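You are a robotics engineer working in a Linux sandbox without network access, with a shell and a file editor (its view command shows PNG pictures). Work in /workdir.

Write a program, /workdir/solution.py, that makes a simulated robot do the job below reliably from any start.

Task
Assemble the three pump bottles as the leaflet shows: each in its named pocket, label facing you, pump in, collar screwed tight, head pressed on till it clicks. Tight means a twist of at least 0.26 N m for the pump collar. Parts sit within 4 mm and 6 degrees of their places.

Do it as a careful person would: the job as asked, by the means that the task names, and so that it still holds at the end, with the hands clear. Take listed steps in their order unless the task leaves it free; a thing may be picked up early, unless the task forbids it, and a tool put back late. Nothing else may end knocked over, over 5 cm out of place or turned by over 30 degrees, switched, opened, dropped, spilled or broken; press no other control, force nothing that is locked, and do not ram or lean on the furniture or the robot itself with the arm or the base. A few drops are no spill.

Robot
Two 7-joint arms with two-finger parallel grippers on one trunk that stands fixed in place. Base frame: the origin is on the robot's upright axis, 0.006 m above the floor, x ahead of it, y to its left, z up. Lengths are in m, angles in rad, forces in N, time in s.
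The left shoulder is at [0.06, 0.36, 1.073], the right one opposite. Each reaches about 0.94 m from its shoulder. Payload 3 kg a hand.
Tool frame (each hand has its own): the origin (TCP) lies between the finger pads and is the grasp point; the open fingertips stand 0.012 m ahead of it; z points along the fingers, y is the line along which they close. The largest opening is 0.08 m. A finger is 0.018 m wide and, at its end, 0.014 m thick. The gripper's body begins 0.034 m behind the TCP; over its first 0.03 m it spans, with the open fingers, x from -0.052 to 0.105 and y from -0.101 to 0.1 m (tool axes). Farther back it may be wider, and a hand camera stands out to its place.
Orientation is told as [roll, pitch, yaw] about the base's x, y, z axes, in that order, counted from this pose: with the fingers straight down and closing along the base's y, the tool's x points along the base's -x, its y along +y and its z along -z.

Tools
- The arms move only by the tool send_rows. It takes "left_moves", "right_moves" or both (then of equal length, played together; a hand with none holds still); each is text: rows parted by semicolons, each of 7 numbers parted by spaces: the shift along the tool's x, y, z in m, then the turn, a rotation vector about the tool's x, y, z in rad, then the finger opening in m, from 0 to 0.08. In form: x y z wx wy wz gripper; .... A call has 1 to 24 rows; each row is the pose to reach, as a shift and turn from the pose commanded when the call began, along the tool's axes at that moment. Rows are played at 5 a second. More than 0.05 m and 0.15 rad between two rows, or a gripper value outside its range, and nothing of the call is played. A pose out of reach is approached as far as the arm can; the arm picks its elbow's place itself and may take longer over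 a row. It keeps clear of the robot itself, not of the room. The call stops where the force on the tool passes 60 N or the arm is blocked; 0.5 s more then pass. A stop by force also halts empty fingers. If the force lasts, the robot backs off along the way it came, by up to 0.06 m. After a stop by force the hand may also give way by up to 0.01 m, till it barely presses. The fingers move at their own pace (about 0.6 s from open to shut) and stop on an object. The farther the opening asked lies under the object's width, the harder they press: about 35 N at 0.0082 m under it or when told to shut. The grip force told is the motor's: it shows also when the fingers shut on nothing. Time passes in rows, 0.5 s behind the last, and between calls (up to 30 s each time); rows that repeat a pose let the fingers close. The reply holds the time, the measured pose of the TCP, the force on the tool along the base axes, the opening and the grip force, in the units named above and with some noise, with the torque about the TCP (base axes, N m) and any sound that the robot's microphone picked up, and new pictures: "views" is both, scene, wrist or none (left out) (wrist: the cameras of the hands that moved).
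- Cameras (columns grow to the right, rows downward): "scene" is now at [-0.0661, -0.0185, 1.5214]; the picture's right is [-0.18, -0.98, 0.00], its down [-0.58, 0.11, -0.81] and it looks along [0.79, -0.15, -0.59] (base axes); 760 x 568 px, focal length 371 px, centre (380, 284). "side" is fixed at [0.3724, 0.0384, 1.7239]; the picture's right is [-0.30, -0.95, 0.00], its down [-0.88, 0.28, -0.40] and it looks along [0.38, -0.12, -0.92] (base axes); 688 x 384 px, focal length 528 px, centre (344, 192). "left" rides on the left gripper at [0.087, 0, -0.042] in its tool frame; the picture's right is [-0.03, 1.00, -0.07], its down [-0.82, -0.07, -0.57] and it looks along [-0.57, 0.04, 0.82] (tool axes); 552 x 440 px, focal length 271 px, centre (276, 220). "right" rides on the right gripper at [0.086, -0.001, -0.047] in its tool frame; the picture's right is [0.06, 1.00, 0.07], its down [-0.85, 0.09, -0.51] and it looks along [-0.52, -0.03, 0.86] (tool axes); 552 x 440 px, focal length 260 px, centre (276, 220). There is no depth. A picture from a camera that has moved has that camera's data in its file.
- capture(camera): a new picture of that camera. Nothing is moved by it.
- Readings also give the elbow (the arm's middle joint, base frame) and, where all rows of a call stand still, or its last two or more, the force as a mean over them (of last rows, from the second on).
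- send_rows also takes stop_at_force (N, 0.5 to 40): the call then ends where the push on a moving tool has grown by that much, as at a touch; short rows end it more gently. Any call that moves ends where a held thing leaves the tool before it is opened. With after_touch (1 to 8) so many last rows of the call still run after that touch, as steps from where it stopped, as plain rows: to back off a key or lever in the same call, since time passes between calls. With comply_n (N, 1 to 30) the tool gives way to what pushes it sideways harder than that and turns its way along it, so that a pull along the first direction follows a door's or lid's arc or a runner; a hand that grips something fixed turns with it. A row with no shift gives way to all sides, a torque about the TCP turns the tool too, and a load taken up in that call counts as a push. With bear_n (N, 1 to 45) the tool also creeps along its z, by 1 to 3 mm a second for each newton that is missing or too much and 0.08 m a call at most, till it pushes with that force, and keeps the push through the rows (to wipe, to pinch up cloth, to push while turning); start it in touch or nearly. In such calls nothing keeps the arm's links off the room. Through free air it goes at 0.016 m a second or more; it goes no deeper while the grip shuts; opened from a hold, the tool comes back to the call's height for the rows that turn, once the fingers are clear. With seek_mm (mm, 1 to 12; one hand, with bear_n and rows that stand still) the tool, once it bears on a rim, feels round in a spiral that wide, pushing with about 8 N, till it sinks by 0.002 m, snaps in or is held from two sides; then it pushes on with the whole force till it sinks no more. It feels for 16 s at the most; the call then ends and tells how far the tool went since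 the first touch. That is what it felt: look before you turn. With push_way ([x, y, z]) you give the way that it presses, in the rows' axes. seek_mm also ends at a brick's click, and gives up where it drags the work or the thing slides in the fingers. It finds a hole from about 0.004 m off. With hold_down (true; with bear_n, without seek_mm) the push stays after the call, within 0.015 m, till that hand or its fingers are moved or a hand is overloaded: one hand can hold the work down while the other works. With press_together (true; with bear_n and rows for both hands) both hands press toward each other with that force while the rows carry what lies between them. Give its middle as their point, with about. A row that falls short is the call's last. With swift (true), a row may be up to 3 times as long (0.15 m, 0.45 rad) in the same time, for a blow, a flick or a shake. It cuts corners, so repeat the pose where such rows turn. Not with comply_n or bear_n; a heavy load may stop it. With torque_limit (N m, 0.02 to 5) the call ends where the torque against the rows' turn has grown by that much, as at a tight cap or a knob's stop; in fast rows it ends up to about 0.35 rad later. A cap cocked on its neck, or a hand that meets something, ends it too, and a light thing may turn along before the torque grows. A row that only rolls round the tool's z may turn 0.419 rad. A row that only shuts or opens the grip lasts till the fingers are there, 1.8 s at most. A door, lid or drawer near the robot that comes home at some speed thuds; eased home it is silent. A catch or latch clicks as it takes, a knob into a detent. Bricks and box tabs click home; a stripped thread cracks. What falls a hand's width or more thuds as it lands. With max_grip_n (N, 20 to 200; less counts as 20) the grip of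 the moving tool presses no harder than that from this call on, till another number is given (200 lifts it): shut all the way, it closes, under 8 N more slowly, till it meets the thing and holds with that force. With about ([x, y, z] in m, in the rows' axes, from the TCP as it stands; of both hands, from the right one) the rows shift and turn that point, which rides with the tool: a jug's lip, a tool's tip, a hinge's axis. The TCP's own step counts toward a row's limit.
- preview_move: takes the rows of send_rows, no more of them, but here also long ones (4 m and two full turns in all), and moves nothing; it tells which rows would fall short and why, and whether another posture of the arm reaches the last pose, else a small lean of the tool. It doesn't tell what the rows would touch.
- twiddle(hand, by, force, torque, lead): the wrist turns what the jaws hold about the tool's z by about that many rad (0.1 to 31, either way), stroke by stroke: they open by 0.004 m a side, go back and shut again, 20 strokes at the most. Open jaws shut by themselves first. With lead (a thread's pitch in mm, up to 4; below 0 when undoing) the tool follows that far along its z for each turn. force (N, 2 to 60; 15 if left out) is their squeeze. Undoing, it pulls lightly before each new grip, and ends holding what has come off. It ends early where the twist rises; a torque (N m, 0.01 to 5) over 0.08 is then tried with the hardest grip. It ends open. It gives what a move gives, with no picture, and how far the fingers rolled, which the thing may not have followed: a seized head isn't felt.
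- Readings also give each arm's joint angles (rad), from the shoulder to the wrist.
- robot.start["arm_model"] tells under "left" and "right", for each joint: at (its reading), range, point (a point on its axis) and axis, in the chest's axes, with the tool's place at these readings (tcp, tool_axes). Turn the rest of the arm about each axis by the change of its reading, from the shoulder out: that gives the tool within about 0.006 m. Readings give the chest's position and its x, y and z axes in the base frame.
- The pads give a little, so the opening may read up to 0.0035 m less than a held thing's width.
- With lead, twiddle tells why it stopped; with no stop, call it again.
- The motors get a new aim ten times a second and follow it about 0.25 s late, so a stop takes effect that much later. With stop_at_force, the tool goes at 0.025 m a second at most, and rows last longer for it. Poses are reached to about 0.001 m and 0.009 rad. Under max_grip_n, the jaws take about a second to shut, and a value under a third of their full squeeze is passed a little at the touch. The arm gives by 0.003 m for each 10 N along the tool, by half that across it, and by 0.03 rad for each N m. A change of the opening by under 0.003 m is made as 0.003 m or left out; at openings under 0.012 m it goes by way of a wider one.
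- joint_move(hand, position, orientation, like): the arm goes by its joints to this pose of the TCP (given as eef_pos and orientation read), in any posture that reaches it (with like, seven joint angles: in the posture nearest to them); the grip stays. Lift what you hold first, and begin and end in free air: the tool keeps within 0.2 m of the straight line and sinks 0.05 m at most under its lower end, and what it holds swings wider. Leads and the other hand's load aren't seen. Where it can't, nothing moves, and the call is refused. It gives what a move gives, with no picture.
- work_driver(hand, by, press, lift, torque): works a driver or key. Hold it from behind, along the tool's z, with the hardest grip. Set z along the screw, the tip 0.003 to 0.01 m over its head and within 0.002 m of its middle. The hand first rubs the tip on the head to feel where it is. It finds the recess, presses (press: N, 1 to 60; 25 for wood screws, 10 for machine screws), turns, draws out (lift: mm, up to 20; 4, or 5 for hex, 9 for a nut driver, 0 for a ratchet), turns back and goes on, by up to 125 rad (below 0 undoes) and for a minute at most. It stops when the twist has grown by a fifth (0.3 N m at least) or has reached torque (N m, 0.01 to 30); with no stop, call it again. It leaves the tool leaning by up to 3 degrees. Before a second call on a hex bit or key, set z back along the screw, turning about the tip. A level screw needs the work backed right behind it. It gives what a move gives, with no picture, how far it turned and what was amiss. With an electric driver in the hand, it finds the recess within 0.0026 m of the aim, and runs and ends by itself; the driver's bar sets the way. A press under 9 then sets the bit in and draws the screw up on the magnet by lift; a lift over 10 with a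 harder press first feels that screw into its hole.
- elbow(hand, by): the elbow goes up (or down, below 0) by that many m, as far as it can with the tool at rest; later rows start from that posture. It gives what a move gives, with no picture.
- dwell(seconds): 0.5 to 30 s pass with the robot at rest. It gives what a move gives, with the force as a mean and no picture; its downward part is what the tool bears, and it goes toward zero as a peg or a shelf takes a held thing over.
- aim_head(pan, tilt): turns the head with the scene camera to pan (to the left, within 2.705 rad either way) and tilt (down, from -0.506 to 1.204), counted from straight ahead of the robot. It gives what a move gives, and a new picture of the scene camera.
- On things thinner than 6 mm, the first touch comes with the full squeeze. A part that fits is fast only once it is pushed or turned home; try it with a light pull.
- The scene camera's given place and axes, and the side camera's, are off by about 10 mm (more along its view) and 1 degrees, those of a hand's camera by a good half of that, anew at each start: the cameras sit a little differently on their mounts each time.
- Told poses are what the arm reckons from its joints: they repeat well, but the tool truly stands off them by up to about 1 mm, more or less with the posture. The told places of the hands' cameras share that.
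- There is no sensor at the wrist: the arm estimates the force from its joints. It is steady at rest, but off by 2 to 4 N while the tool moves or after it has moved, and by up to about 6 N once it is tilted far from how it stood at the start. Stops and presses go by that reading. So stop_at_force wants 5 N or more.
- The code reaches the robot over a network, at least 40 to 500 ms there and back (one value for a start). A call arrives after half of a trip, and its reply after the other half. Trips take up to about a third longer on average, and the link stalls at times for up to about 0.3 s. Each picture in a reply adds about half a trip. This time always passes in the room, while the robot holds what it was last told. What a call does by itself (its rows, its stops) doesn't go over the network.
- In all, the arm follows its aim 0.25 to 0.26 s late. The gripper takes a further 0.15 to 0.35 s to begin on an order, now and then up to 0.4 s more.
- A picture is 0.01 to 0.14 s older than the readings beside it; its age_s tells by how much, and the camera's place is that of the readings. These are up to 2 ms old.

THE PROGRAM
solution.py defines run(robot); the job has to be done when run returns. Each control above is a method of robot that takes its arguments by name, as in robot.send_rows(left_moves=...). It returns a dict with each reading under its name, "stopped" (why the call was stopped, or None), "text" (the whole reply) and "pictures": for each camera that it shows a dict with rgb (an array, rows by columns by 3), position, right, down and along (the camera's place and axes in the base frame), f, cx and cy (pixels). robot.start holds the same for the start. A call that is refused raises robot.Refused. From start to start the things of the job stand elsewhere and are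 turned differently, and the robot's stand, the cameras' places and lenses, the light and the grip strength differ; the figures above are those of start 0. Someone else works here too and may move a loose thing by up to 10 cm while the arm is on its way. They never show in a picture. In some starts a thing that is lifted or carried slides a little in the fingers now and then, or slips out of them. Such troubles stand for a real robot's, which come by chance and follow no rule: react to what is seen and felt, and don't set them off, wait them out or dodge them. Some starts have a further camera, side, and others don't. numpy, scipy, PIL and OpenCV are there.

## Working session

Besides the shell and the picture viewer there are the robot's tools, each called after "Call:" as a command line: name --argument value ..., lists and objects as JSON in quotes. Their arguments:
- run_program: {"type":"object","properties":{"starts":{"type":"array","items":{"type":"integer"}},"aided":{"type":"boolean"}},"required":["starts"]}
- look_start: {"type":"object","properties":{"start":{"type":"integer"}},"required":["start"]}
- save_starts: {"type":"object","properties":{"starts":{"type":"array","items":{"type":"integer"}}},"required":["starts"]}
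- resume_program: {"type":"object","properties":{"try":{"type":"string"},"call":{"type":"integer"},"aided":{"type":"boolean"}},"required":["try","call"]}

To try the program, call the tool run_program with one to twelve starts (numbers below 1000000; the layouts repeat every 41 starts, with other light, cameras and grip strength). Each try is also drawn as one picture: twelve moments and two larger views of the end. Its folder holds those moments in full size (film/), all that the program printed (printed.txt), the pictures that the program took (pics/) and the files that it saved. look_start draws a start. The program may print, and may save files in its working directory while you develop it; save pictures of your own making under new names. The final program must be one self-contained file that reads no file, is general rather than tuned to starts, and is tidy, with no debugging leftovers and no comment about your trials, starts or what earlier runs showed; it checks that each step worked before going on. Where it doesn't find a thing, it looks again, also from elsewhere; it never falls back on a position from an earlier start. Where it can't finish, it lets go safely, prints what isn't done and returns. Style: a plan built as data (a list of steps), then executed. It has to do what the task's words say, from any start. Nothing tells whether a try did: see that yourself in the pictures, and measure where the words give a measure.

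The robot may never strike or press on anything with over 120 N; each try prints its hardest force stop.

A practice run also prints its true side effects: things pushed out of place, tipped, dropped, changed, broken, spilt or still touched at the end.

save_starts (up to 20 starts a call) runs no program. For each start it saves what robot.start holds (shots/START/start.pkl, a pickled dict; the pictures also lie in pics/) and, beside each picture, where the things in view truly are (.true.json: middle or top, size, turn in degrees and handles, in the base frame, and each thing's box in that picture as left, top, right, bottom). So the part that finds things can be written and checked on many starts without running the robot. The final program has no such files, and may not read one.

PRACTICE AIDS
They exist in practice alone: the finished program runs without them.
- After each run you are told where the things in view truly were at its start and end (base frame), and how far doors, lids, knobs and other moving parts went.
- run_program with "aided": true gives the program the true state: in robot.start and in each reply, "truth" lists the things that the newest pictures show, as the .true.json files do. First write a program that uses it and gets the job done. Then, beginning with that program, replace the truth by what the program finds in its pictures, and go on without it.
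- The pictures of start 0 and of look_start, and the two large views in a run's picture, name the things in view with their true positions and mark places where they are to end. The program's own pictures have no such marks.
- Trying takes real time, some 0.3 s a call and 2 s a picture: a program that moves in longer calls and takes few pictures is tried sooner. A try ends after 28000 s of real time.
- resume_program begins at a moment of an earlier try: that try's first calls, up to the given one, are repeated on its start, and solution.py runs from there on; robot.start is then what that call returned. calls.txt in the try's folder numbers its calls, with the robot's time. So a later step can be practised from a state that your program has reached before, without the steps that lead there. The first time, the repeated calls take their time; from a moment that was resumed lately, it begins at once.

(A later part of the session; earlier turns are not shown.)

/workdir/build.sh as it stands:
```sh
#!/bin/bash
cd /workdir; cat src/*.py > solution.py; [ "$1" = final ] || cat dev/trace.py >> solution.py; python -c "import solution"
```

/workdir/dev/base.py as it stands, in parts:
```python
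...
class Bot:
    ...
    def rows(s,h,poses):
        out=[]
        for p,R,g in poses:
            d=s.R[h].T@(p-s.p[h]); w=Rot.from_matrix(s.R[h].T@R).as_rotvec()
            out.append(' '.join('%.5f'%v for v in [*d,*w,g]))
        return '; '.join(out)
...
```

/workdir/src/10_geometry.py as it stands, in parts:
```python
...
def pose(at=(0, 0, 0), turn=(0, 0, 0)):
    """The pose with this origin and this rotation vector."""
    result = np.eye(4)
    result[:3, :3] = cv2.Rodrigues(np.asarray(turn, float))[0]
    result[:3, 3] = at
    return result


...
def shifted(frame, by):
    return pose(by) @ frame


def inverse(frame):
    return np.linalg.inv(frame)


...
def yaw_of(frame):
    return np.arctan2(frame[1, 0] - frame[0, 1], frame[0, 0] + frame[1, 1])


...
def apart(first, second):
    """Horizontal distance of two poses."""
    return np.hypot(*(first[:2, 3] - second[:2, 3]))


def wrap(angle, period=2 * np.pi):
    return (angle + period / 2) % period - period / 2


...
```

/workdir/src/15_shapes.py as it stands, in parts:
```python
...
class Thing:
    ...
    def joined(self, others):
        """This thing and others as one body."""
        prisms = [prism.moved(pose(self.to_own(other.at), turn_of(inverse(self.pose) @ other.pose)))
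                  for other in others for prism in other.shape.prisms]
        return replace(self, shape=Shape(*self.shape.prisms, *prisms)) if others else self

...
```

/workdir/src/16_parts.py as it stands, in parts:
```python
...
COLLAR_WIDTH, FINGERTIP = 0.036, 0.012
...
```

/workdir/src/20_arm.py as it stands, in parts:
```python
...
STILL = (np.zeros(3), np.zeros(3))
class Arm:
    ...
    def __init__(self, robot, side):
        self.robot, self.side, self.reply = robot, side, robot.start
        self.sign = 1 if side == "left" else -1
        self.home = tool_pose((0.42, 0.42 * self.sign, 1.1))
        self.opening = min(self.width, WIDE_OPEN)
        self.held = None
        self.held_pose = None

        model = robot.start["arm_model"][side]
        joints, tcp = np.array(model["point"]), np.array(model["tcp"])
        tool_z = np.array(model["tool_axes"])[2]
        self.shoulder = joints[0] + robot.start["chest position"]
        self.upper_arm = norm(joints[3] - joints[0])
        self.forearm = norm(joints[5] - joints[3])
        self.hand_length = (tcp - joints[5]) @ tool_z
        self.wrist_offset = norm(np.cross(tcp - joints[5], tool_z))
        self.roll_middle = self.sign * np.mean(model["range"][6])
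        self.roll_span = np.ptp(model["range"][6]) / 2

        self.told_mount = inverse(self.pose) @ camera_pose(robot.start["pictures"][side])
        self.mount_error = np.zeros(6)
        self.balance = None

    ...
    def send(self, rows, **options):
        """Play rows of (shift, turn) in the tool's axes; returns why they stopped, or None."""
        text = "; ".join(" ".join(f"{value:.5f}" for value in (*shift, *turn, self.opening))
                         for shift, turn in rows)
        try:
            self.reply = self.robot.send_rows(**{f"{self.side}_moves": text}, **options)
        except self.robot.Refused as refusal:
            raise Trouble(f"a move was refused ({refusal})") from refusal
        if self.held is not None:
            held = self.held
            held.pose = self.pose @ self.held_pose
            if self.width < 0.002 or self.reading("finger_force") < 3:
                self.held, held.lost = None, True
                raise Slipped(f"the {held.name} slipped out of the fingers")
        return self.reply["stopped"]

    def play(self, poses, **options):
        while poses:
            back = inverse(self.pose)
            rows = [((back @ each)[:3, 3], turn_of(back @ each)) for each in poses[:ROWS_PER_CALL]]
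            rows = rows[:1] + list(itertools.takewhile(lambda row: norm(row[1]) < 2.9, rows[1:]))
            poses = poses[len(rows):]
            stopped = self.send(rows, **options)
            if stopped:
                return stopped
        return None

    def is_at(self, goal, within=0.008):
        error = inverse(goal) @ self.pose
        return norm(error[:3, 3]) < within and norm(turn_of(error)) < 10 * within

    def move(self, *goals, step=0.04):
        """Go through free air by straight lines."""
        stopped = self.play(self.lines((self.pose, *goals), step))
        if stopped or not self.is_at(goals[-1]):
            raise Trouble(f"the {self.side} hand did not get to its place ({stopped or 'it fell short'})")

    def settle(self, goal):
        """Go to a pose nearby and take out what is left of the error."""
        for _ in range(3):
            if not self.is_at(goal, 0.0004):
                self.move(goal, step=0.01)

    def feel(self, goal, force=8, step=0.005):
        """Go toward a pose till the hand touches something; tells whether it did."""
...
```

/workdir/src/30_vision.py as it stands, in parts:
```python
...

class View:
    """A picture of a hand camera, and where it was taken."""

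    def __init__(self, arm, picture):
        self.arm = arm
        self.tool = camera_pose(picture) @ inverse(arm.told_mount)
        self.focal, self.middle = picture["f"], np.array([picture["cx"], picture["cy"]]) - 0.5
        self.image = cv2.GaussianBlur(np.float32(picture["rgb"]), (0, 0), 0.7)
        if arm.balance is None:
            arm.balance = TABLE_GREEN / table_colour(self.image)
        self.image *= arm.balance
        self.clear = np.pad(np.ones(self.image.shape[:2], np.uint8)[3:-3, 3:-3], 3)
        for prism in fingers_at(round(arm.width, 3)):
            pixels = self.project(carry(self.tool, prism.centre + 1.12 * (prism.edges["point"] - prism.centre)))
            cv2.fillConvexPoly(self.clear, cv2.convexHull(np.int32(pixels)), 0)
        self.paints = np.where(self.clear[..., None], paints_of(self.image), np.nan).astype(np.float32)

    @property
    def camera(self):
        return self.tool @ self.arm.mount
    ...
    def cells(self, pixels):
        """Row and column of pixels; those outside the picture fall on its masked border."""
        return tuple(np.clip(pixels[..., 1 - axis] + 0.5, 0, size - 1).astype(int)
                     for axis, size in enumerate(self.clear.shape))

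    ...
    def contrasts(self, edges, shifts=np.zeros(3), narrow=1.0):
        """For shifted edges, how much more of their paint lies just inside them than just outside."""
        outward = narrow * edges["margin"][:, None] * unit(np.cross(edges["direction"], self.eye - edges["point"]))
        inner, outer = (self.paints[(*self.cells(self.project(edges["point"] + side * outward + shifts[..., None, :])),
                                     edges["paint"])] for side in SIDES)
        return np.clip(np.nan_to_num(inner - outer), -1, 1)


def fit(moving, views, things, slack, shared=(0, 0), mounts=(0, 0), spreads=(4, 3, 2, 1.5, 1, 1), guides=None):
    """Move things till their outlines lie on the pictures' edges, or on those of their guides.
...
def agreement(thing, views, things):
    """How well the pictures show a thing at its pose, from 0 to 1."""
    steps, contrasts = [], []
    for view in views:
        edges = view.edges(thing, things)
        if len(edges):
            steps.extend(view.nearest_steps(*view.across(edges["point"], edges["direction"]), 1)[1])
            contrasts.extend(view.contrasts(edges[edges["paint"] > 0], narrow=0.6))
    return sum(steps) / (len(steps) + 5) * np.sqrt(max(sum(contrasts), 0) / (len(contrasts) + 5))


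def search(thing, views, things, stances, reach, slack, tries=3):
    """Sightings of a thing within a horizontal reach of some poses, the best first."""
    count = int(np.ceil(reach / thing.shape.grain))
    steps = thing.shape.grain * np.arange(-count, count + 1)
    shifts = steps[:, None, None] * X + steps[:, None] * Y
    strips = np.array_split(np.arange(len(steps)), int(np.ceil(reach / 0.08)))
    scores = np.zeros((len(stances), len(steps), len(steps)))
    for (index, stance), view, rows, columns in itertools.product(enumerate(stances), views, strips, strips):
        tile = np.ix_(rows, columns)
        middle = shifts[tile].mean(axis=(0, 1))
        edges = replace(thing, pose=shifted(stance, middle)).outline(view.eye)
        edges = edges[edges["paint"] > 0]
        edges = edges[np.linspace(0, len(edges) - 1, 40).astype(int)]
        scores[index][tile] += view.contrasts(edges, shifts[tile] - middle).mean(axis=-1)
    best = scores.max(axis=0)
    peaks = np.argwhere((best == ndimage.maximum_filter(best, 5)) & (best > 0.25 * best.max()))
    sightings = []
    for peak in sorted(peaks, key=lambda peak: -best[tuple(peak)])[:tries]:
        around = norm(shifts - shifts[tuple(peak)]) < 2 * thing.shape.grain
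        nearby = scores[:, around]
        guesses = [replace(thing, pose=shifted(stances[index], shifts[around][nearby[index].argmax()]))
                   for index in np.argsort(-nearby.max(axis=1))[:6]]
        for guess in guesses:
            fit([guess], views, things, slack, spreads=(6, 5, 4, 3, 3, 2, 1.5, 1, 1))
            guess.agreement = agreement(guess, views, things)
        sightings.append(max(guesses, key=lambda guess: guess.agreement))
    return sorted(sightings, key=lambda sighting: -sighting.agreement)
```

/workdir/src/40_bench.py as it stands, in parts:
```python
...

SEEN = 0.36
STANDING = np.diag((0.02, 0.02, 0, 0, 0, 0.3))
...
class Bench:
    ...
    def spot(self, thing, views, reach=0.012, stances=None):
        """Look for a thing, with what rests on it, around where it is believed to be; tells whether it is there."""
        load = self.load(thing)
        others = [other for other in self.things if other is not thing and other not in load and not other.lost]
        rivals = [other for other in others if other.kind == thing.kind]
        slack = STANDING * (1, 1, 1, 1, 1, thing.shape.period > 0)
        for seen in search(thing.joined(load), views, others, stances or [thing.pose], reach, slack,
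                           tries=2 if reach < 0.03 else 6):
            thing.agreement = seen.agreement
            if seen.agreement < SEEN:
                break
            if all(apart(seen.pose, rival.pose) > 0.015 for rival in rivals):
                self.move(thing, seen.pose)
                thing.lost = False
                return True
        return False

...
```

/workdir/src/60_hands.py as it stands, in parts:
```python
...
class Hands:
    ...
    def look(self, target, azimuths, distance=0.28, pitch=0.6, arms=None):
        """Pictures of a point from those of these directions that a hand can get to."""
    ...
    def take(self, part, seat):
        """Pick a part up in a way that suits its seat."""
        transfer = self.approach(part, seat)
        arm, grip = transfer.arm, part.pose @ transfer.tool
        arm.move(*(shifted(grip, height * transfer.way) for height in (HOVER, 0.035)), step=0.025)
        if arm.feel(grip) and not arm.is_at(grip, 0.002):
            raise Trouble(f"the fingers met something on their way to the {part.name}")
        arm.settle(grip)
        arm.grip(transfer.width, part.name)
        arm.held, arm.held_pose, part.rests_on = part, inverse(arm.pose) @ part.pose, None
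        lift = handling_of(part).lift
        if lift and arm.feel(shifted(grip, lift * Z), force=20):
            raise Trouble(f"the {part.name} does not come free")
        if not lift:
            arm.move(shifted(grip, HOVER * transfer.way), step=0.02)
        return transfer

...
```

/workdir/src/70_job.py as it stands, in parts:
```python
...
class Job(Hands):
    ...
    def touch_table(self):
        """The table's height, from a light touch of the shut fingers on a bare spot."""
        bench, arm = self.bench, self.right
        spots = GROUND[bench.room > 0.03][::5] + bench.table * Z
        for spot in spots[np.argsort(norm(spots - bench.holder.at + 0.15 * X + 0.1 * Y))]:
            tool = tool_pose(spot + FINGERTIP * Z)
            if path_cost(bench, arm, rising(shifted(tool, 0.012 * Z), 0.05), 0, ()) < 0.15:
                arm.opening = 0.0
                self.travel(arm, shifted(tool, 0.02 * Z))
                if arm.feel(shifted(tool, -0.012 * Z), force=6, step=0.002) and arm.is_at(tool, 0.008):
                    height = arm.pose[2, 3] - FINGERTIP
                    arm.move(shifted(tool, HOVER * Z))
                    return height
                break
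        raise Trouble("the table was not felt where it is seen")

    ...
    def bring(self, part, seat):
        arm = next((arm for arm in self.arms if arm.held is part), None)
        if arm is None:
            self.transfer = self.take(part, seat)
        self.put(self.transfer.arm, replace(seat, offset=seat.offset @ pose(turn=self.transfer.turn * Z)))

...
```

```bash
cd /workdir && cat > dev/ed.py <<'EOF'
import glob
def path(n): return glob.glob(f'/workdir/src/*{n}*.py')[0]
def sub(n,a,b):
    p=path(n); s=open(p).read(); assert s.count(a)==1,(p,a,s.count(a)); open(p,'w').write(s.replace(a,b))
def between(n,a,b,new):
    p=path(n); s=open(p).read(); i=s.index(a); j=s.index(b,i+1) if b else len(s); open(p,'w').write(s[:i]+new+s[j:])
EOF
cd dev; python - <<'EOF'
from ed import *
sub('vision','''class View:
''','''def edge_directions(image):
    """At each pixel, the direction across the edge as a doubled angle; its length tells how clear it is."""
    across, down = (cv2.Sobel(np.sqrt(image + 10), -1, *order) for order in ((1, 0), (0, 1)))
    cosine, sine, energy = (cv2.GaussianBlur(product.sum(axis=2), (0, 0), 0.8)
                            for product in (across ** 2 - down ** 2, 2 * across * down, across ** 2 + down ** 2))
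    return (cosine + 1j * sine) / (energy + np.percentile(energy, 40) + 1e-3)


class View:
''')
sub('vision','''.astype(np.float32)

''','''.astype(np.float32)
        self.directions = edge_directions(self.image)

''')
between('vision','    steps, contrasts = [], []','def search','''    matches, contrasts = [], []
    for view in views:
        edges = view.edges(thing, things)
        pixels, normals = view.across(edges["point"], edges["direction"])
        matches.extend((view.directions[view.cells(pixels)] * (normals @ (1, -1j)) ** 2).real)
        contrasts.extend(view.contrasts(edges[edges["paint"] > 0], narrow=0.6))
    match, contrast = (max(sum(values), 0) / (len(values) + 5) for values in (matches, contrasts))
    return match ** 0.75 * contrast ** 0.25


def fitted(thing, frame, views, things, slack):
    """The sighting of a thing that begins with a guess at its pose."""
    seen = replace(thing, pose=frame)
    fit([seen], views, things, slack, spreads=(6, 5, 4, 3, 3, 2, 1.5, 1, 1))
    seen.agreement = agreement(seen, views, things)
    return seen


def best_first(sightings):
    return sorted(sightings, key=lambda seen: -seen.agreement)


''')
between('vision','        guesses = [replace(thing',None,'''        guesses = [shifted(stances[index], shifts[around][nearby[index].argmax()])
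                   for index in np.argsort(-nearby.max(axis=1))[:6]]
        sightings.append(best_first(fitted(thing, guess, views, things, slack) for guess in guesses)[0])
    return best_first(sightings)
''')
sub('bench','SEEN = 0.36','SEEN = 0.42')
between('bench','        for seen in search(thing.joined(load)','            thing.agreement','''        whole = thing.joined(load)
        sightings = search(whole, views, others, stances or [thing.pose], reach, slack, tries=1 if reach < 0.03 else 6)
        for seen in best_first(sightings + [fitted(whole, thing.pose, views, others, slack)]):
''')
sub('bench','''                self.move(thing, seen.pose)
                thing.lost''','''                turn = yaw_of(inverse(thing.pose) @ seen.pose)
                self.move(thing, seen.pose @ pose(turn=(wrap(turn, whole.shape.period or 1e-6) - turn) * Z))
                thing.lost''')
sub('arm','''        self.held = None
        self.held_pose = None
''','''        self.aim = self.pose
        self.held = self.held_pose = None
''')
sub('arm','''from refusal
''','''from refusal
        self.aim = self.aim @ pose(*rows[-1])
        if self.reply["stopped"] or "bear_n" in options or "short" in self.reply["text"]:
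            self.aim = self.pose
''')
sub('arm','back = inverse(self.pose)','back = inverse(self.aim)')
sub('arm','''        for _ in range(3):
            if not self.is_at(goal, 0.0004):
                self.move(goal, step=0.01)
''','''        for _ in range(3):
            if not self.is_at(goal, 0.0009):
                self.move(goal, step=0.01)
                self.aim = self.aim if self.is_at(goal, 0.0015) else self.pose
''')
sub('job','''                    height = arm.pose[2, 3] - FINGERTIP
''','''                    arm.send([STILL] * 6, bear_n=7)
                    height = arm.pose[2, 3] - FINGERTIP
''')
sub('job','''        arm = next((arm for arm in self.arms if arm.held is part), None)
        if arm is None:
''','''        if part.lost and seat.support and part.rests_on is seat.support:
            if self.bench.spot(part, self.look(part.at, (0.5, -0.5), 0.2, 0.9)) and apart(part.pose, seat.pose) < 0.004:
                return
        if all(arm.held is not part for arm in self.arms):
''')
sub('hands','''        arm.settle(grip)
''','')
EOF
python v8.py; cd ..; ./build.sh; grep -ho "[a-z ]*short[a-z ;:]*" runs/0*/printed.txt | sort | uniq -c | head
```

```text
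100 [3. 6. 2. 0.] [-7.  3.  4.] 0.58 [ 0.3 -0.3 -1.9] 1.3 1.002 [ 2.1  0.   0.  -0.8] [ 3.5  0.   0.  -1.4] [ 1.6 -0.5  0.  -0.8] [ 5.3 -0.3] True
101 [3. 6. 2. 0.] [-2. -0. -0.] 0.61 [ 0.7  0.  -0. ] 1.2 1.001 [1.9 0.  0.  0. ] [ 0.5  0.  -0.3 -1.5] [ 0.  -1.5 -0.8  0. ] [ 1.  -0.4] True
102 [3. 6. 2. 0.] [ 2. -2.  0.] 0.62 [0.4 0.4 1.1] 2.7 0.995 [ 0.  -0.3 -1.9 -0.2] [ 3.4 -0.9  0.  -0.2] [ 0.5 -1.7  0.   0. ] [ 4.  -0.4] True
103 [3. 6. 2. 0.] [-3.  5.  0.] 0.57 [ 0.7  0.1 -1.6] 1.1 0.998 [ 0.   0.  -0.9 -0.2] [ 1.9  0.  -0.  -1.3] [ 0.  -1.4 -1.6 -0.4] [ 9.3 -0.5] True
124 [3. 7. 2. 0.] [-0. -1.  1.] 0.62 [-0.3 -0.6  0.7] 1.3 1.000 [ 0.  -0.3 -1.1 -1.2] [ 0.6 -1.  -0.7  0. ] [ 0.  -0.6 -2.3  0. ] [ 1.2 -0.5] True
127 [3. 7. 2. 0.] [ 4. -2. -7.] 0.62 [-0.2  0.5  1.9] 2.3 0.997 [ 0.   0.   0.  -1.5] [3.2 0.  0.  0.1] [ 0.   0.  -0.7 -1.1] [ 5.9 -1.1] True
130 [3. 6. 2. 0.] [-0.  0. -3.] 0.61 [-0.1  0.3 -0.9] 0.8 0.999 [ 3.  0.  0. -1.] [ 0.9  0.  -0.6 -0.4] [ 0. -1.  0.  0.] [ 0.  -1.2] True
133 [3. 6. 2. 0.] [-0. -1. -6.] 0.56 [0.5 0.1 0.8] 1.3 0.998 [ 0.5 -0.9 -1.1  0. ] [ 0.5 -1.1  0.   0. ] [ 3.8  0.   0.  -1.2] [0. 0.] True
136 [3. 6. 2. 0.] [-2. -4.  8.] 0.65 [0.1 0.3 0.1] 1.0 0.999 [ 2.5 -0.3  0.  -0.1] [ 2.5 -0.8  0.   0. ] [ 4.3 -0.6  0.   0. ] [1.9 0. ] True
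139 [3. 6. 2. 0.] [-3. -0.  3.] 0.61 [ 0.4  0.  -3. ] 1.1 0.996 [ 1.5 -1.4  0.   0. ] [ 0.6 -0.4 -0.8  0. ] [ 0.  -0.1 -1.5 -0.8] [4.2 0. ] True
147 [3. 6. 2. 0.] [-4. -1.  2.] 0.55 [ 0.3  0.3 -0.1] 1.0 0.998 [ 0.7 -0.4 -0.4 -0.3] [ 0.6 -0.7  0.   0. ] [ 1.1 -2.4 -0.5  0. ] [3.5 0. ] True
150 [3. 6. 2. 0.] [ 3.  4. -1.] 0.58 [ 0.3  0.7 -0.9] 2.5 0.991 [ 4.3  0.   0.  -0.8] [ 0.   0.  -0.4 -0.8] [ 0.  -0.7 -0.3 -0.5] [ 5.4 -0.4] True
153 [3. 6. 2. 0.] [ 2. -1. -1.] 0.59 [-0.6 -0.6  2.3] 1.5 0.997 [ 0.8  0.  -0.3 -1.6] [ 1.1 -0.6 -0.4  0. ] [ 0.   0.  -1.1 -2. ] [ 9.2 -1.2] True
157 [3. 6. 2. 0.] [-0.  1.  3.] 0.60 [-0.5  0.4 -0.5] 1.4 1.001 [ 0.7  0.  -0.4 -0.4] [ 3.1  0.   0.  -0.9] [ 0.   0.  -0.4 -1.2] [ 0.  -0.8] True
      1  short by 
```

```bash
cd /workdir; grep -h "short" runs/0*/printed.txt | cut -c1-500
```

```text
blue 102.4 [0.6704, 0.0646, 1.0] [0.0, 0.002, 1.573] F [0.6, 2.6, 1.6] M [-0.3, 0.19, 0.06] w 0.0703 0.1  left hand out of reach, approached as far as the arm can: row 1 (row 1: joint 7 at its end (1 is at the shoulder); short by 0.027 m and 0.14 rad)
```

Call:
run_program --starts '[100,101,10,104]' --aided true

```text
start 100: the program ran to its end; ended at 1073 s after 555 calls; force stops 0; side effects: none; picture: runs/021_start100/film.png
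truly, at the start (base frame, m): stone bottle holder middle [0.731, 0.157, 0.755], turned -3.0 degrees; brown shampoo bottle middle [0.669, 0.452, 0.797], turned 12.0 degrees; pump with dip tube middle [0.779, -0.047, 0.816], turned 1.0 degrees; green conditioner bottle middle [0.752, 0.373, 0.797], turned -18.0 degrees; pump with dip tube middle [0.79, -0.116, 0.816], turned 18.0 degrees; blue body wash bottle middle [0.653, 0.323, 0.797], turned -66.0 degrees; pump with dip tube middle [0.802, -0.184, 0.816], turned -77.0 degrees; pump collar middle [0.706, -0.034, 0.751], turned 81.0 degrees; pump head middle [0.631, -0.063, 0.753], turned -33.0 degrees; pump collar middle [0.728, -0.142, 0.751], turned 131.0 degrees; pump head middle [0.66, -0.14, 0.753], turned 7.0 degrees; pump collar middle [0.737, -0.218, 0.751], turned 55.0 degrees; pump head middle [0.661, -0.22, 0.753], turned 36.0 degrees; pump tray middle [0.731, -0.126, 0.794], turned -80.0 degrees; bottle tray middle [0.725, 0.379, 0.746], turned -96.0 degrees
truly, at the end (base frame, m): stone bottle holder middle [0.572, 0.121, 0.755], turned -84.0 degrees; brown shampoo bottle middle [0.564, 0.198, 0.801], turned -85.0 degrees; pump with dip tube middle [0.58, 0.043, 0.822], turned 23.0 degrees; green conditioner bottle middle [0.572, 0.121, 0.801], turned -84.0 degrees; pump with dip tube middle [0.572, 0.121, 0.822], turned 44.0 degrees; blue body wash bottle middle [0.581, 0.043, 0.801], turned -84.0 degrees; pump with dip tube middle [0.564, 0.198, 0.822], turned -83.0 degrees; pump collar middle [0.581, 0.043, 0.852], turned 62.0 degrees; pump head middle [0.568, 0.042, 0.89], turned -85.0 degrees; pump collar middle [0.564, 0.198, 0.852], turned 137.0 degrees; pump head middle [0.552, 0.198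, 0.891], turned -89.0 degrees; pump collar middle [0.572, 0.121, 0.852], turned 1.0 degrees; pump head middle [0.56, 0.12, 0.89], turned -85.0 degrees
Trying to press the middle head on: the third head does not go home.
Trying to press the right head on: the second head does not go home.
Trying to press the right head on: the second head does not go home.
The three bottles are assembled.
clock 1073.0 calls 555 cpu 146

start 101: the program ran to its end; ended at 940 s after 436 calls; force stops 0; side effects: none; picture: runs/021_start101/film.png
truly, at the start (base frame, m): stone bottle holder middle [0.751, 0.191, 0.762], turned -1.0 degrees; brown shampoo bottle middle [0.608, 0.553, 0.806], turned -5.0 degrees; pump with dip tube middle [0.725, -0.032, 0.825], turned 85.0 degrees; green conditioner bottle middle [0.732, 0.458, 0.806], turned 15.0 degrees; pump with dip tube middle [0.747, -0.1, 0.825], turned -1.0 degrees; blue body wash bottle middle [0.685, 0.367, 0.806], turned 126.0 degrees; pump with dip tube middle [0.768, -0.169, 0.825], turned 63.0 degrees; pump collar middle [0.677, -0.043, 0.758], turned 10.0 degrees; pump head middle [0.611, -0.059, 0.761], turned 92.0 degrees; pump collar middle [0.7, -0.12, 0.758], turned 161.0 degrees; pump head middle [0.618, -0.119, 0.761], turned -121.0 degrees; pump collar middle [0.702, -0.201, 0.758], turned -38.0 degrees; pump head middle [0.627, -0.203, 0.761], turned 64.0 degrees; pump tray middle [0.687, -0.119, 0.803], turned -72.0 degrees
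truly, at the end (base frame, m): stone bottle holder middle [0.581, 0.151, 0.762], turned -88.0 degrees; brown shampoo bottle middle [0.579, 0.231, 0.81], turned -88.0 degrees; pump with dip tube middle [0.579, 0.231, 0.831], turned 107.0 degrees; green conditioner bottle middle [0.582, 0.151, 0.81], turned -88.0 degrees; pump with dip tube middle [0.582, 0.151, 0.831], turned 35.0 degrees; blue body wash bottle middle [0.584, 0.071, 0.81], turned -89.0 degrees; pump with dip tube middle [0.584, 0.072, 0.831], turned 109.0 degrees; pump collar middle [0.584, 0.071, 0.862], turned -51.0 degrees; pump head middle [0.611, -0.059, 0.761], turned 92.0 degrees; pump collar middle [0.582, 0.151, 0.862], turned 52.0 degrees; pump head middle [0.659, 0.288, 0.756], turned 114.0 degrees; pump collar middle [0.579, 0.231, 0.862], turned -95.0 degrees; pump head middle [0.627, -0.203, 0.761], turned 64.0 degrees; bottle tray middle [0.688, 0.466, 0.753], turned -77.0 degrees; pump bottle leaflet middle [1.051, 0.111, 0.878], turned -79.0 degrees; pump tray middle [0.687, -0.119, 0.803], turned -72.0 degrees
Trying to press the left head on: the first head does not go home.
Trying to press the left head on: the first head does not sit in its place.
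Trying to press the left head on: the first head does not stay in its place.
Not done: press the left head on; press the middle head on; press the right head on; check the finished set.
clock 939.5 calls 436 cpu 148

start 10: the program ran to its end; ended at 721 s after 398 calls; force stops 0; side effects: none; picture: runs/021_start10/film.png
truly, at the start (base frame, m): stone bottle holder middle [0.665, 0.071, 0.76], turned -88.0 degrees; brown shampoo bottle middle [0.725, 0.337, 0.802], turned 135.0 degrees; pump with dip tube middle [0.81, -0.182, 0.821], turned 155.0 degrees; green conditioner bottle middle [0.67, 0.518, 0.802], turned -103.0 degrees; pump with dip tube middle [0.821, -0.25, 0.821], turned -150.0 degrees; blue body wash bottle middle [0.756, 0.435, 0.802], turned -44.0 degrees; pump with dip tube middle [0.833, -0.319, 0.821], turned 88.0 degrees; pump collar middle [0.733, -0.189, 0.756], turned 31.0 degrees; pump head middle [0.687, -0.2, 0.758], turned 142.0 degrees; pump collar middle [0.751, -0.242, 0.756], turned -25.0 degrees; pump head middle [0.701, -0.28, 0.758], turned -172.0 degrees; pump collar middle [0.765, -0.345, 0.756], turned 0.0 degrees; pump head middle [0.693, -0.338, 0.758], turned -63.0 degrees; bottle tray middle [0.738, 0.431, 0.751], turned -76.0 degrees; pump tray middle [0.762, -0.26, 0.799], turned -80.0 degrees
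truly, at the end (base frame, m): stone bottle holder middle [0.697, 0.028, 0.76], turned -63.0 degrees; brown shampoo bottle middle [0.661, 0.098, 0.806], turned 27.0 degrees; pump with dip tube middle [0.698, 0.028, 0.827], turned -163.0 degrees; green conditioner bottle middle [0.697, 0.029, 0.806], turned -62.0 degrees; pump with dip tube middle [0.661, 0.098, 0.827], turned -97.0 degrees; blue body wash bottle middle [0.733, -0.041, 0.806], turned -63.0 degrees; pump with dip tube middle [0.734, -0.04, 0.827], turned 144.0 degrees; pump collar middle [0.661, 0.098, 0.857], turned 83.0 degrees; pump head middle [0.687, -0.2, 0.758], turned 142.0 degrees; pump collar middle [0.751, -0.243, 0.756], turned -25.0 degrees; pump head middle [0.702, -0.28, 0.758], turned -172.0 degrees; pump collar middle [0.765, -0.346, 0.756], turned 0.0 degrees; pump head middle [0.693, -0.338, 0.758], turned -63.0 degrees; pump tray middle [0.762, -0.261, 0.799], turned -81.0 degrees; bottle tray middle [0.795, 0.447, 0.751], turned -58.0 degrees
Trying to screw the left collar tight: the collar does not get tight.
Trying to screw the left collar tight: the holder is not where it was.
Trying to screw the left collar tight: the collar does not sit down on its neck.
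Not done: screw the left collar tight; lay the middle collar on; screw the middle collar tight; lay the right collar on; screw the right collar tight; press the left head on; press the middle head on; press the right head on; check the finished set.
clock 721.1 calls 398 cpu 94

start 104: the program ran to its end; ended at 258 s after 122 calls; force stops 0; side effects: pump bottle conditioner is still touched; picture: runs/021_start104/film.png
truly, at the start (base frame, m): stone bottle holder middle [0.77, 0.094, 0.763], turned 156.0 degrees; brown shampoo bottle middle [0.672, 0.365, 0.806], turned 147.0 degrees; pump with dip tube middle [0.719, -0.161, 0.825], turned 152.0 degrees; green conditioner bottle middle [0.779, 0.393, 0.806], turned 129.0 degrees; pump with dip tube middle [0.734, -0.23, 0.825], turned 109.0 degrees; blue body wash bottle middle [0.729, 0.499, 0.806], turned -130.0 degrees; pump with dip tube middle [0.749, -0.298, 0.825], turned 133.0 degrees; pump collar middle [0.644, -0.162, 0.759], turned 18.0 degrees; pump head middle [0.582, -0.171, 0.761], turned 177.0 degrees; pump collar middle [0.682, -0.257, 0.759], turned -130.0 degrees; pump head middle [0.605, -0.27, 0.761], turned 108.0 degrees; pump collar middle [0.663, -0.321, 0.759], turned -16.0 degrees; pump head middle [0.626, -0.348, 0.761], turned 19.0 degrees; bottle tray middle [0.741, 0.397, 0.754], turned -110.0 degrees; pump tray middle [0.674, -0.243, 0.802], turned -78.0 degrees
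truly, at the end (base frame, m): stone bottle holder middle [0.626, 0.045, 0.763], turned -94.0 degrees; brown shampoo bottle middle [0.672, 0.365, 0.806], turned 147.0 degrees; pump with dip tube middle [0.719, -0.161, 0.825], turned 152.0 degrees; green conditioner bottle middle [0.632, 0.047, 0.879], turned -92.0 degrees; pump with dip tube middle [0.734, -0.23, 0.825], turned 109.0 degrees; blue body wash bottle middle [0.62, -0.034, 0.81], turned -95.0 degrees; pump with dip tube middle [0.749, -0.298, 0.825], turned 133.0 degrees; pump collar middle [0.644, -0.162, 0.759], turned 18.0 degrees; pump head middle [0.582, -0.171, 0.761], turned 177.0 degrees; pump collar middle [0.682, -0.257, 0.759], turned -130.0 degrees; pump head middle [0.605, -0.27, 0.761], turned 108.0 degrees; pump collar middle [0.663, -0.321, 0.759], turned -16.0 degrees; pump head middle [0.626, -0.348, 0.761], turned 19.0 degrees; pump tray middle [0.674, -0.243, 0.802], turned -78.0 degrees; bottle tray middle [0.741, 0.397, 0.754], turned -110.0 degrees; pump bottle leaflet middle [1.061, 0.064, 0.879], turned -89.0 degrees
Trying to stand the middle bottle in its pocket: the green bottle does not line up with its place.
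Trying to stand the middle bottle in its pocket: the green bottle does not sit in its place.
Trying to stand the middle bottle in its pocket: the green bottle does not go home.
Not done: stand the middle bottle in its pocket; stand the left bottle in its pocket; put the left pump in; put the middle pump in; put the right pump in; lay the left collar on; screw the left collar tight; lay the middle collar on; screw the middle collar tight; lay the right collar on; screw the right collar tight; press the left head on; press the middle head on; press the right head on; check the finished set.
clock 258.0 calls 122 cpu 36
```

```bash
cd /workdir; cat > tr.sh <<'EOF'
#!/bin/bash
# tr.sh start step [nsteps] [all]
d=$(ls -d /workdir/runs/*_start$1 2>/dev/null| tail -1); [ -d /workdir/runs/$1 ] && d=/workdir/runs/$1
F="travel\|park\|PIC\|\.move\|release\|plan \|\.roll"; [ -n "$4" ] && F="zzz"
sed -n "/== STEP $2 /,/== STEP $(($2+${3:-1})) /p" $d/trace.txt | sed 's/the [a-z]* tool went since the first touch//; s/stopped in row [0-9]* ([a-z]* hand)//; s/; the commanded pose.*//; s/, / /g; s/  */ /g; s/ [0-9.]*s$//' | awk '/PIC/{p=$1} /^ (spot|inhand)/{$0=p $0} {print}' | grep -v "$F" | cut -c1-210
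EOF
chmod +x tr.sh; ./tr.sh 104 2 2; echo; ./tr.sh 100 9 | head -50
```

```text
== STEP 2 stand the right bottle in its pocket after call 58
60 spot blue bottle True 0.68 moved [-0.2 -0.5 0. ] 0.9 err [ 0.1 -0.9 -0.2] yaw 0 tilt 0/0
62 140.1 l bring.take.feel [0.7313 0.4989 0.858] [-0.005 -0.009 -1.217] F [0.8 0.3 0.2] M 0.05 w 0.0456 0
63 141.6 l bring.take.grip [0.7313 0.4989 0.8581] [-0.005 -0.009 -1.217] F [0.9 0.2 0.0] M 0.05 w 0.0249 62
64 144.2 l bring.take.feel [0.7317 0.499 0.8978] [-0.005 -0.009 -1.217] F [0.8 -0.7 -1.8] M -0.08 w 0.0249 62
66 inhand blue bottle 0.70 [ 0.5 1.7 -0.3] [-0.4 0.9 -1.5] err [ 0.3 -0.6 1.3] yaw 2 tilt 1/1
66 spot holder True 0.89 moved [0.2 0. 0. ] -0.1 err [-0.5 -0.4 0.7] yaw -0 tilt 0/0
70 155.8 l bring.put.feel [0.6296 -0.0279 0.863] [-0.012 -0.025 -0.551] F [-0.4 0.5 0.0] M 0.11 w 0.0249 62 TOUCH
73 spot blue bottle True 0.73 moved [ 0.6 -1.2 0. ] -0.8 err [ 0.6 -0.2 0.5] yaw -0 tilt 0/0
== STEP 3 stand the middle bottle in its pocket after call 73
75 spot green bottle True 0.70 moved [-0.5 0.1 0. ] 2.1 err [ 0.1 -0.1 -0.2] yaw 2 tilt 0/0
77 166.9 l bring.take.feel [0.7816 0.3921 0.86] [0.0 -0.007 -2.161] F [-0.2 -0.4 0.3] M 0.04 w 0.0459 0
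78 168.8 l bring.take.grip [0.7816 0.3921 0.8603] [0.002 -0.007 -2.161] F [-0.2 -0.5 0.4] M 0.04 w 0.0243 62
79 171.5 l bring.take.feel [0.781 0.392 0.9009] [0.002 -0.005 -2.161] F [-0.4 -0.2 -1.6] M -0.02 w 0.0243 62
81 inhand green bottle 0.67 [-0.4 1.5 -0.1] [-1.3 0.2 -6.3] err [ 1.5 -0.1 0.4] yaw 8 tilt 1/0
81 spot holder True 0.79 moved [ 0.5 -0.9 0. ] -0.0 err [-0. -0.3 0.7] yaw -0 tilt 0/0
83 inhand green bottle 0.74 [-0. 0.7 -0.2] [1. 0.8 7.5] err [ 0.2 -1. 0.8] yaw 1 tilt 1/1
83 spot holder True 0.82 moved [-0.2 0.2 0. ] -0.0 err [-0.3 -0.1 0.7] yaw -0 tilt 0/0
85 inhand green bottle 0.67 [0.2 0.1 0.2] [-0.8 -1.8 -8.1] err [1.1 0.3 0.8] yaw 9 tilt 2/1
85 spot holder True 0.80 moved [ 0.2 -0.3 0. ] 0.0 err [-0. -0.3 0.7] yaw -0 tilt 0/0
87 inhand green bottle 0.73 [ 1. 0. -0.6] [0.8 1.3 8.3] err [-0.8 -0.1 1.6] yaw 1 tilt 2/1
87 spot holder True 0.83 moved [-0.1 0.1 0. ] -0.1 err [-0.1 -0.3 0.7] yaw -0 tilt 0/0
!! Trying to stand the middle bottle in its pocket: the green bottle does not line up with its place.
88 187.1 l back_off.feel [0.6289 0.0494 0.9513] [-0.023 0.005 0.115] F [0.4 -0.1 -1.3] M 0.12 w 0.0243 61
90 inhand green bottle 0.67 [-0.4 -0.2 0.3] [-0.7 -1.5 -8. ] err [1. 0.9 0.6] yaw 8 tilt 2/1
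90 spot holder True 0.81 moved [0. 0. 0.] 0.0 err [-0.1 -0.3 0.7] yaw -0 tilt 0/0
92 inhand green bottle 0.72 [ 1.4 0. -0.7] [0.6 0.9 7.8] err [-0.8 -1. 1.4] yaw 1 tilt 1/1
92 spot holder True 0.82 moved [-0. 0.1 0. ] -0.0 err [-0.1 -0.2 0.7] yaw -0 tilt 0/0
94 inhand green bottle 0.69 [-0.7 0.4 0.6] [-0.1 -0.7 -6.5] err [0.3 0.1 0.7] yaw 7 tilt 1/0
94 spot holder True 0.80 moved [-0. 0.3 0. ] 0.0 err [-0.1 0.1 0.7] yaw -0 tilt 0/0
96 inhand green bottle 0.71 [ 0.4 -0.4 0.3] [0.2 0.1 0.9] err [-0.3 -0.4 1.6] yaw 6 tilt 0/1
96 spot holder True 0.80 moved [-0. -0.3 0. ] -0.1 err [-0.2 -0.2 0.7] yaw -0 tilt 0/0
100 200.9 l bring.put.feel [0.6306 0.0505 0.8879] [-0.007 0.007 0.162] F [0.8 -1.1 0.5] M 0.07 w 0.0243 62 TOUCH
101 210.5 l bring.put.seek [0.6276 0.0454 0.8651] [0.0 0.0 0.218] F [0.0 0.1 1.4] M 0.11 w 0.0243 62 : [-0.0029 -0.0053 -0.0229] : it sank and bears again or is held from two sides
104 spot green bottle True 0.75 moved [-2.4 -4.8 0. ] -1.6 err [ 0.5 -1. 0.5] yaw 2 tilt 0/0
!! Trying to stand the middle bottle in its pocket: the green bottle does not sit in its place.
105 216.7 l back_off.feel [0.6272 0.0446 0.9853] [0.0 0.0 0.218] F [0.4 -0.4 -0.2] M 0.0 w 0.0372 0
109 spot green bottle True 0.49 moved [1.6 0.1 0. ] -3.3 err [ 2.1 -0.9 0.5] yaw -1 tilt 0/0
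111 spot green bottle True 0.73 moved [-2.1 -0. 0. ] 0.7 err [-0.1 -0.9 0.5] yaw -1 tilt 0/0
113 227.2 l bring.take.feel [0.6271 0.0447 0.8654] [0.002 0.0 -0.609] F [1.1 -0.1 0.1] M 0.1 w 0.0456 0
114 229.1 l bring.take.grip [0.6271 0.0448 0.8656] [0.002 0.0 -0.609] F [1.1 -0.1 0.1] M 0.07 w 0.0246 62
115 231.7 l bring.take.feel [0.6265 0.0448 0.9054] [0.002 0.0 -0.609] F [-0.4 -0.6 -1.2] M 0.13 w 0.0246 62
117 inhand green bottle 0.70 [ 1. -0.7 -1.5] [-0.4 -0.1 -0.1] err [-0.9 -0.2 2. ] yaw -1 tilt 0/0
117 spot holder True 0.64 moved [-0.7 -4.3 0. ] -2.4 err [2.2 0.4 0.7] yaw 1 tilt 0/0
120 237.7 l bring.put.feel [0.6315 0.0443 0.8897] [0.002 0.0 -0.576] F [0.7 0.3 -0.4] M 0.07 w 0.0246 63 TOUCH
121 255.0 l bring.put.seek [0.6322 0.0448 0.8894] [0.002 -0.007 -0.578] F [-0.9 -0.2 10.5] M 0.06 w 0.0246 62 : [0.0004 0.001 -0.0003]
!! Trying to stand the middle bottle in its pocket: the green bottle does not go home.
122 258.0 l back_off.feel [0.6315 0.0468 0.9348] [0.004 0.002 -0.576] F [0.0 -1.3 -0.8] M 0.05 w 0.0246 62
!! Not done: stand the middle bottle in its pocket; stand the left bottle in its pocket; put the left pump in; put the middle pump in; put the right pump in; lay the left collar on; screw the left collar tight;
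!! clock 258.0 calls 122 cpu 36

== STEP 9 screw the left collar tight after call 141
143 spot holder True 0.77 moved [-0.3 0.5 0. ] -0.2 err [ 0.1 -0.2 0. ] yaw -0 tilt 0/0
143 spot brown bottle True 0.72 moved [-0. -0.2 0. ] -0.2 err [-0.4 -0.1 0.4] yaw -1 tilt 0/0
145 293.5 r screw_collar.feel [0.5607 0.1952 0.8593] [0.009 0.0 2.738] F [2.0 3.1 -0.2] M 0.11 w 0.0428 0
146 294.7 r screw_collar.grip [0.5608 0.1953 0.8594] [0.009 0.0 2.738] F [2.2 3.2 -0.1] M 0.09 w 0.033 48
147 300.2 r screw_collar.run_down [0.56 0.1966 0.8586] [0.0 0.0 0.646] F [0.3 3.5 0.9] M 0.07 w 0.033 48
151 305.9 r screw_collar.grip [0.5603 0.1957 0.8598] [0.01 0.0 2.744] F [-1.1 1.2 -3.4] M -0.13 w 0.0325 48
152 310.3 r screw_collar.run_down [0.5602 0.1967 0.8592] [0.005 0.003 1.648] F [0.5 1.6 0.8] M 0.03 w 0.0325 48 : the torque grew by the amount asked
153 311.4 r screw_collar.tighten [0.5609 0.1968 0.8589] [0.009 0.003 1.648] F [-0.8 -0.9 15.7] M 0.04 w 0.0325 48
154 312.6 r screw_collar.tighten [0.5612 0.1971 0.8589] [0.01 0.002 1.613] F [-0.4 -1.5 16.4] M -0.08 w 0.0325 48
155 313.7 r screw_collar.tighten [0.5612 0.197 0.8589] [0.009 0.0 1.581] F [-0.5 -1.3 15.3] M -0.11 w 0.0325 48
156 314.9 r screw_collar.tighten [0.5614 0.1972 0.8588] [0.009 0.0 1.541] F [-2.3 -2.9 14.7] M -0.03 w 0.0325 48
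157 316.0 r screw_collar.tighten [0.5617 0.1979 0.8588] [0.009 0.002 1.503] F [0.0 -2.2 14.3] M -0.09 w 0.0325 47
158 317.2 r screw_collar.tighten [0.5617 0.198 0.8588] [0.009 0.004 1.471] F [-1.8 -1.4 14.3] M 0.03 w 0.0325 48
159 318.3 r screw_collar.tighten [0.5619 0.198 0.8588] [0.009 0.0 1.435] F [-0.9 -3.0 13.9] M -0.04 w 0.0325 48
160 319.5 r screw_collar.tighten [0.5618 0.1981 0.8588] [0.007 0.002 1.396] F [-0.3 -2.5 14.9] M 0.05 w 0.0325 48
161 320.7 r screw_collar.tighten [0.5619 0.1981 0.8588] [0.009 0.002 1.368] F [-1.4 -3.4 14.8] M -0.06 w 0.0325 48
162 321.8 r screw_collar.tighten [0.562 0.1981 0.8587] [0.009 0.002 1.33] F [-0.9 -1.7 15.9] M -0.07 w 0.0325 48
163 323.0 r screw_collar.tighten [0.5619 0.198 0.8587] [0.008 0.0 1.292] F [-0.9 -1.5 13.4] M 0.01 w 0.0325 48
164 324.1 r screw_collar.tighten [0.562 0.1981 0.8587] [0.009 0.002 1.257] F [-0.8 -2.5 14.3] M -0.03 w 0.0325 48
165 325.3 r screw_collar.tighten [0.5619 0.1982 0.8587] [0.007 0.002 1.223] F [-0.4 -2.3 14.8] M -0.37 w 0.0325 48
166 326.4 r screw_collar.tighten [0.5617 0.1981 0.8587] [0.005 0.0 1.192] F [0.0 -0.4 13.4] M 0.09 w 0.0325 48
167 327.6 r screw_collar.tighten [0.5618 0.1983 0.8587] [0.005 0.002 1.157] F [-0.6 0.1 13.4] M -0.1 w 0.0325 48
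168 328.7 r screw_collar.tighten [0.5607 0.1968 0.859] [0.005 0.0 1.166] F [3.3 2.4 -0.9] M -0.15 w 0.0325 48
172 333.9 r screw_collar.grip [0.5611 0.1955 0.8592] [0.002 -0.002 2.735] F [1.5 0.4 -1.7] M -0.05 w 0.0322 48
173 339.9 r screw_collar.run_down [0.5609 0.1959 0.8583] [0.002 -0.002 0.635] F [-0.4 2.6 0.7] M -0.06 w 0.0322 48
177 345.5 r screw_collar.grip [0.5604 0.1952 0.8592] [0.002 0.002 2.735] F [0.1 0.0 -1.2] M -0.01 w 0.0322 48
178 351.1 r screw_collar.run_down [0.5609 0.1961 0.858] [0.003 0.002 0.635] F [1.6 2.8 -1.7] M -0.05 w 0.0322 48
182 356.4 r screw_collar.grip [0.561 0.1954 0.8594] [-0.002 0.002 2.739] F [-0.7 0.5 -2.7] M -0.17 w 0.0322 48
183 359.8 r screw_collar.run_down [0.5615 0.196 0.859] [0.002 0.0 1.976] F [0.4 2.3 0.6] M -0.08 w 0.0322 48 : the torque grew by the amount asked
184 360.9 r screw_collar.tighten [0.5621 0.1966 0.8588] [0.005 0.003 1.972] F [-4.2 -2.6 16.5] M -0.12 w 0.0322 48
185 362.1 r screw_collar.tighten [0.5621 0.1968 0.8588] [0.004 0.002 1.939] F [-3.7 -0.4 14.5] M -0.3 w 0.0322 48
186 363.3 r screw_collar.tighten [0.5621 0.1968 0.8587] [0.002 0.002 1.902] F [-3.5 -0.5 12.3] M 0.0 w 0.0322 48
187 364.4 r screw_collar.tighten [0.562 0.1968 0.8587] [0.0 0.0 1.869] F [-1.7 0.2 14.4] M 0.0 w 0.0322 47
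188 365.6 r screw_collar.tighten [0.5621 0.1969 0.8587] [0.002 0.0 1.831] F [-2.7 -0.4 13.6] M -0.02 w 0.0322 48
189 366.7 r screw_collar.tighten [0.562 0.1969 0.8587] [0.0 0.0 1.803] F [-2.9 -1.7 14.3] M -0.02 w 0.0322 48
190 367.9 r screw_collar.tighten [0.5623 0.1969 0.8587] [0.002 0.0 1.768] F [-3.4 -1.7 13.9] M 0.1 w 0.0322 48
191 369.0 r screw_collar.tighten [0.5622 0.1968 0.8587] [0.002 0.0 1.728] F [-1.8 -0.8 14.7] M -0.17 w 0.0322 48
192 370.2 r screw_collar.tighten [0.5621 0.1968 0.8586] [0.002 -0.001 1.695] F [-1.9 -1.4 15.3] M -0.03 w 0.0322 48
193 371.3 r screw_collar.tighten [0.5621 0.1968 0.8586] [0.002 -0.002 1.662] F [-2.0 -0.7 15.0] M -0.24 w 0.0322 48
194 372.5 r screw_collar.tighten [0.5621 0.1968 0.8586] [0.0 -0.002 1.627] F [-2.4 -1.2 15.9] M -0.07 w 0.0322 48
195 373.6 r screw_collar.tighten [0.562 0.1969 0.8586] [0.0 -0.002 1.586] F [-1.7 -2.0 15.1] M -0.29 w 0.0322 48
196 374.8 r screw_collar.tighten [0.5621 0.1969 0.8586] [0.002 -0.002 1.557] F [-0.2 -3.3 15.2] M -0.19 w 0.0322 48
197 375.9 r screw_collar.tighten [0.5621 0.1969 0.8586] [0.002 -0.002 1.518] F [-2.0 -1.4 15.4] M -0.17 w 0.0322 48
198 377.1 r screw_collar.tighten [0.5621 0.197 0.8586] [0.0 0.0 1.487] F [-2.1 -2.9 15.7] M -0.07 w 0.0322 48
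199 378.5 r screw_collar.tighten [0.5617 0.196 0.8586] [0.002 -0.002 1.496] F [0.0 0.5 -0.2] M -0.17 w 0.0322 48
203 383.0 r screw_collar.grip [0.5607 0.1959 0.8592] [0.003 0.0 2.74] F [0.9 0.1 -3.0] M 0.05 w 0.0328 48
204 388.1 r screw_collar.run_down [0.5609 0.1967 0.8581] [0.002 0.0 0.635] F [0.7 2.7 -1.2] M -0.13 w 0.0328 48
208 393.4 r screw_collar.grip [0.5606 0.196 0.859] [0.005 0.002 2.735] F [0.4 1.2 -1.2] M -0.13 w 0.0328 48
209 399.5 r screw_collar.run_down [0.5612 0.1968 0.8582] [0.005 0.002 0.909] F [0.7 0.6 -0.2] M 0.04 w 0.0328 48 : the torque grew by the amount asked
```

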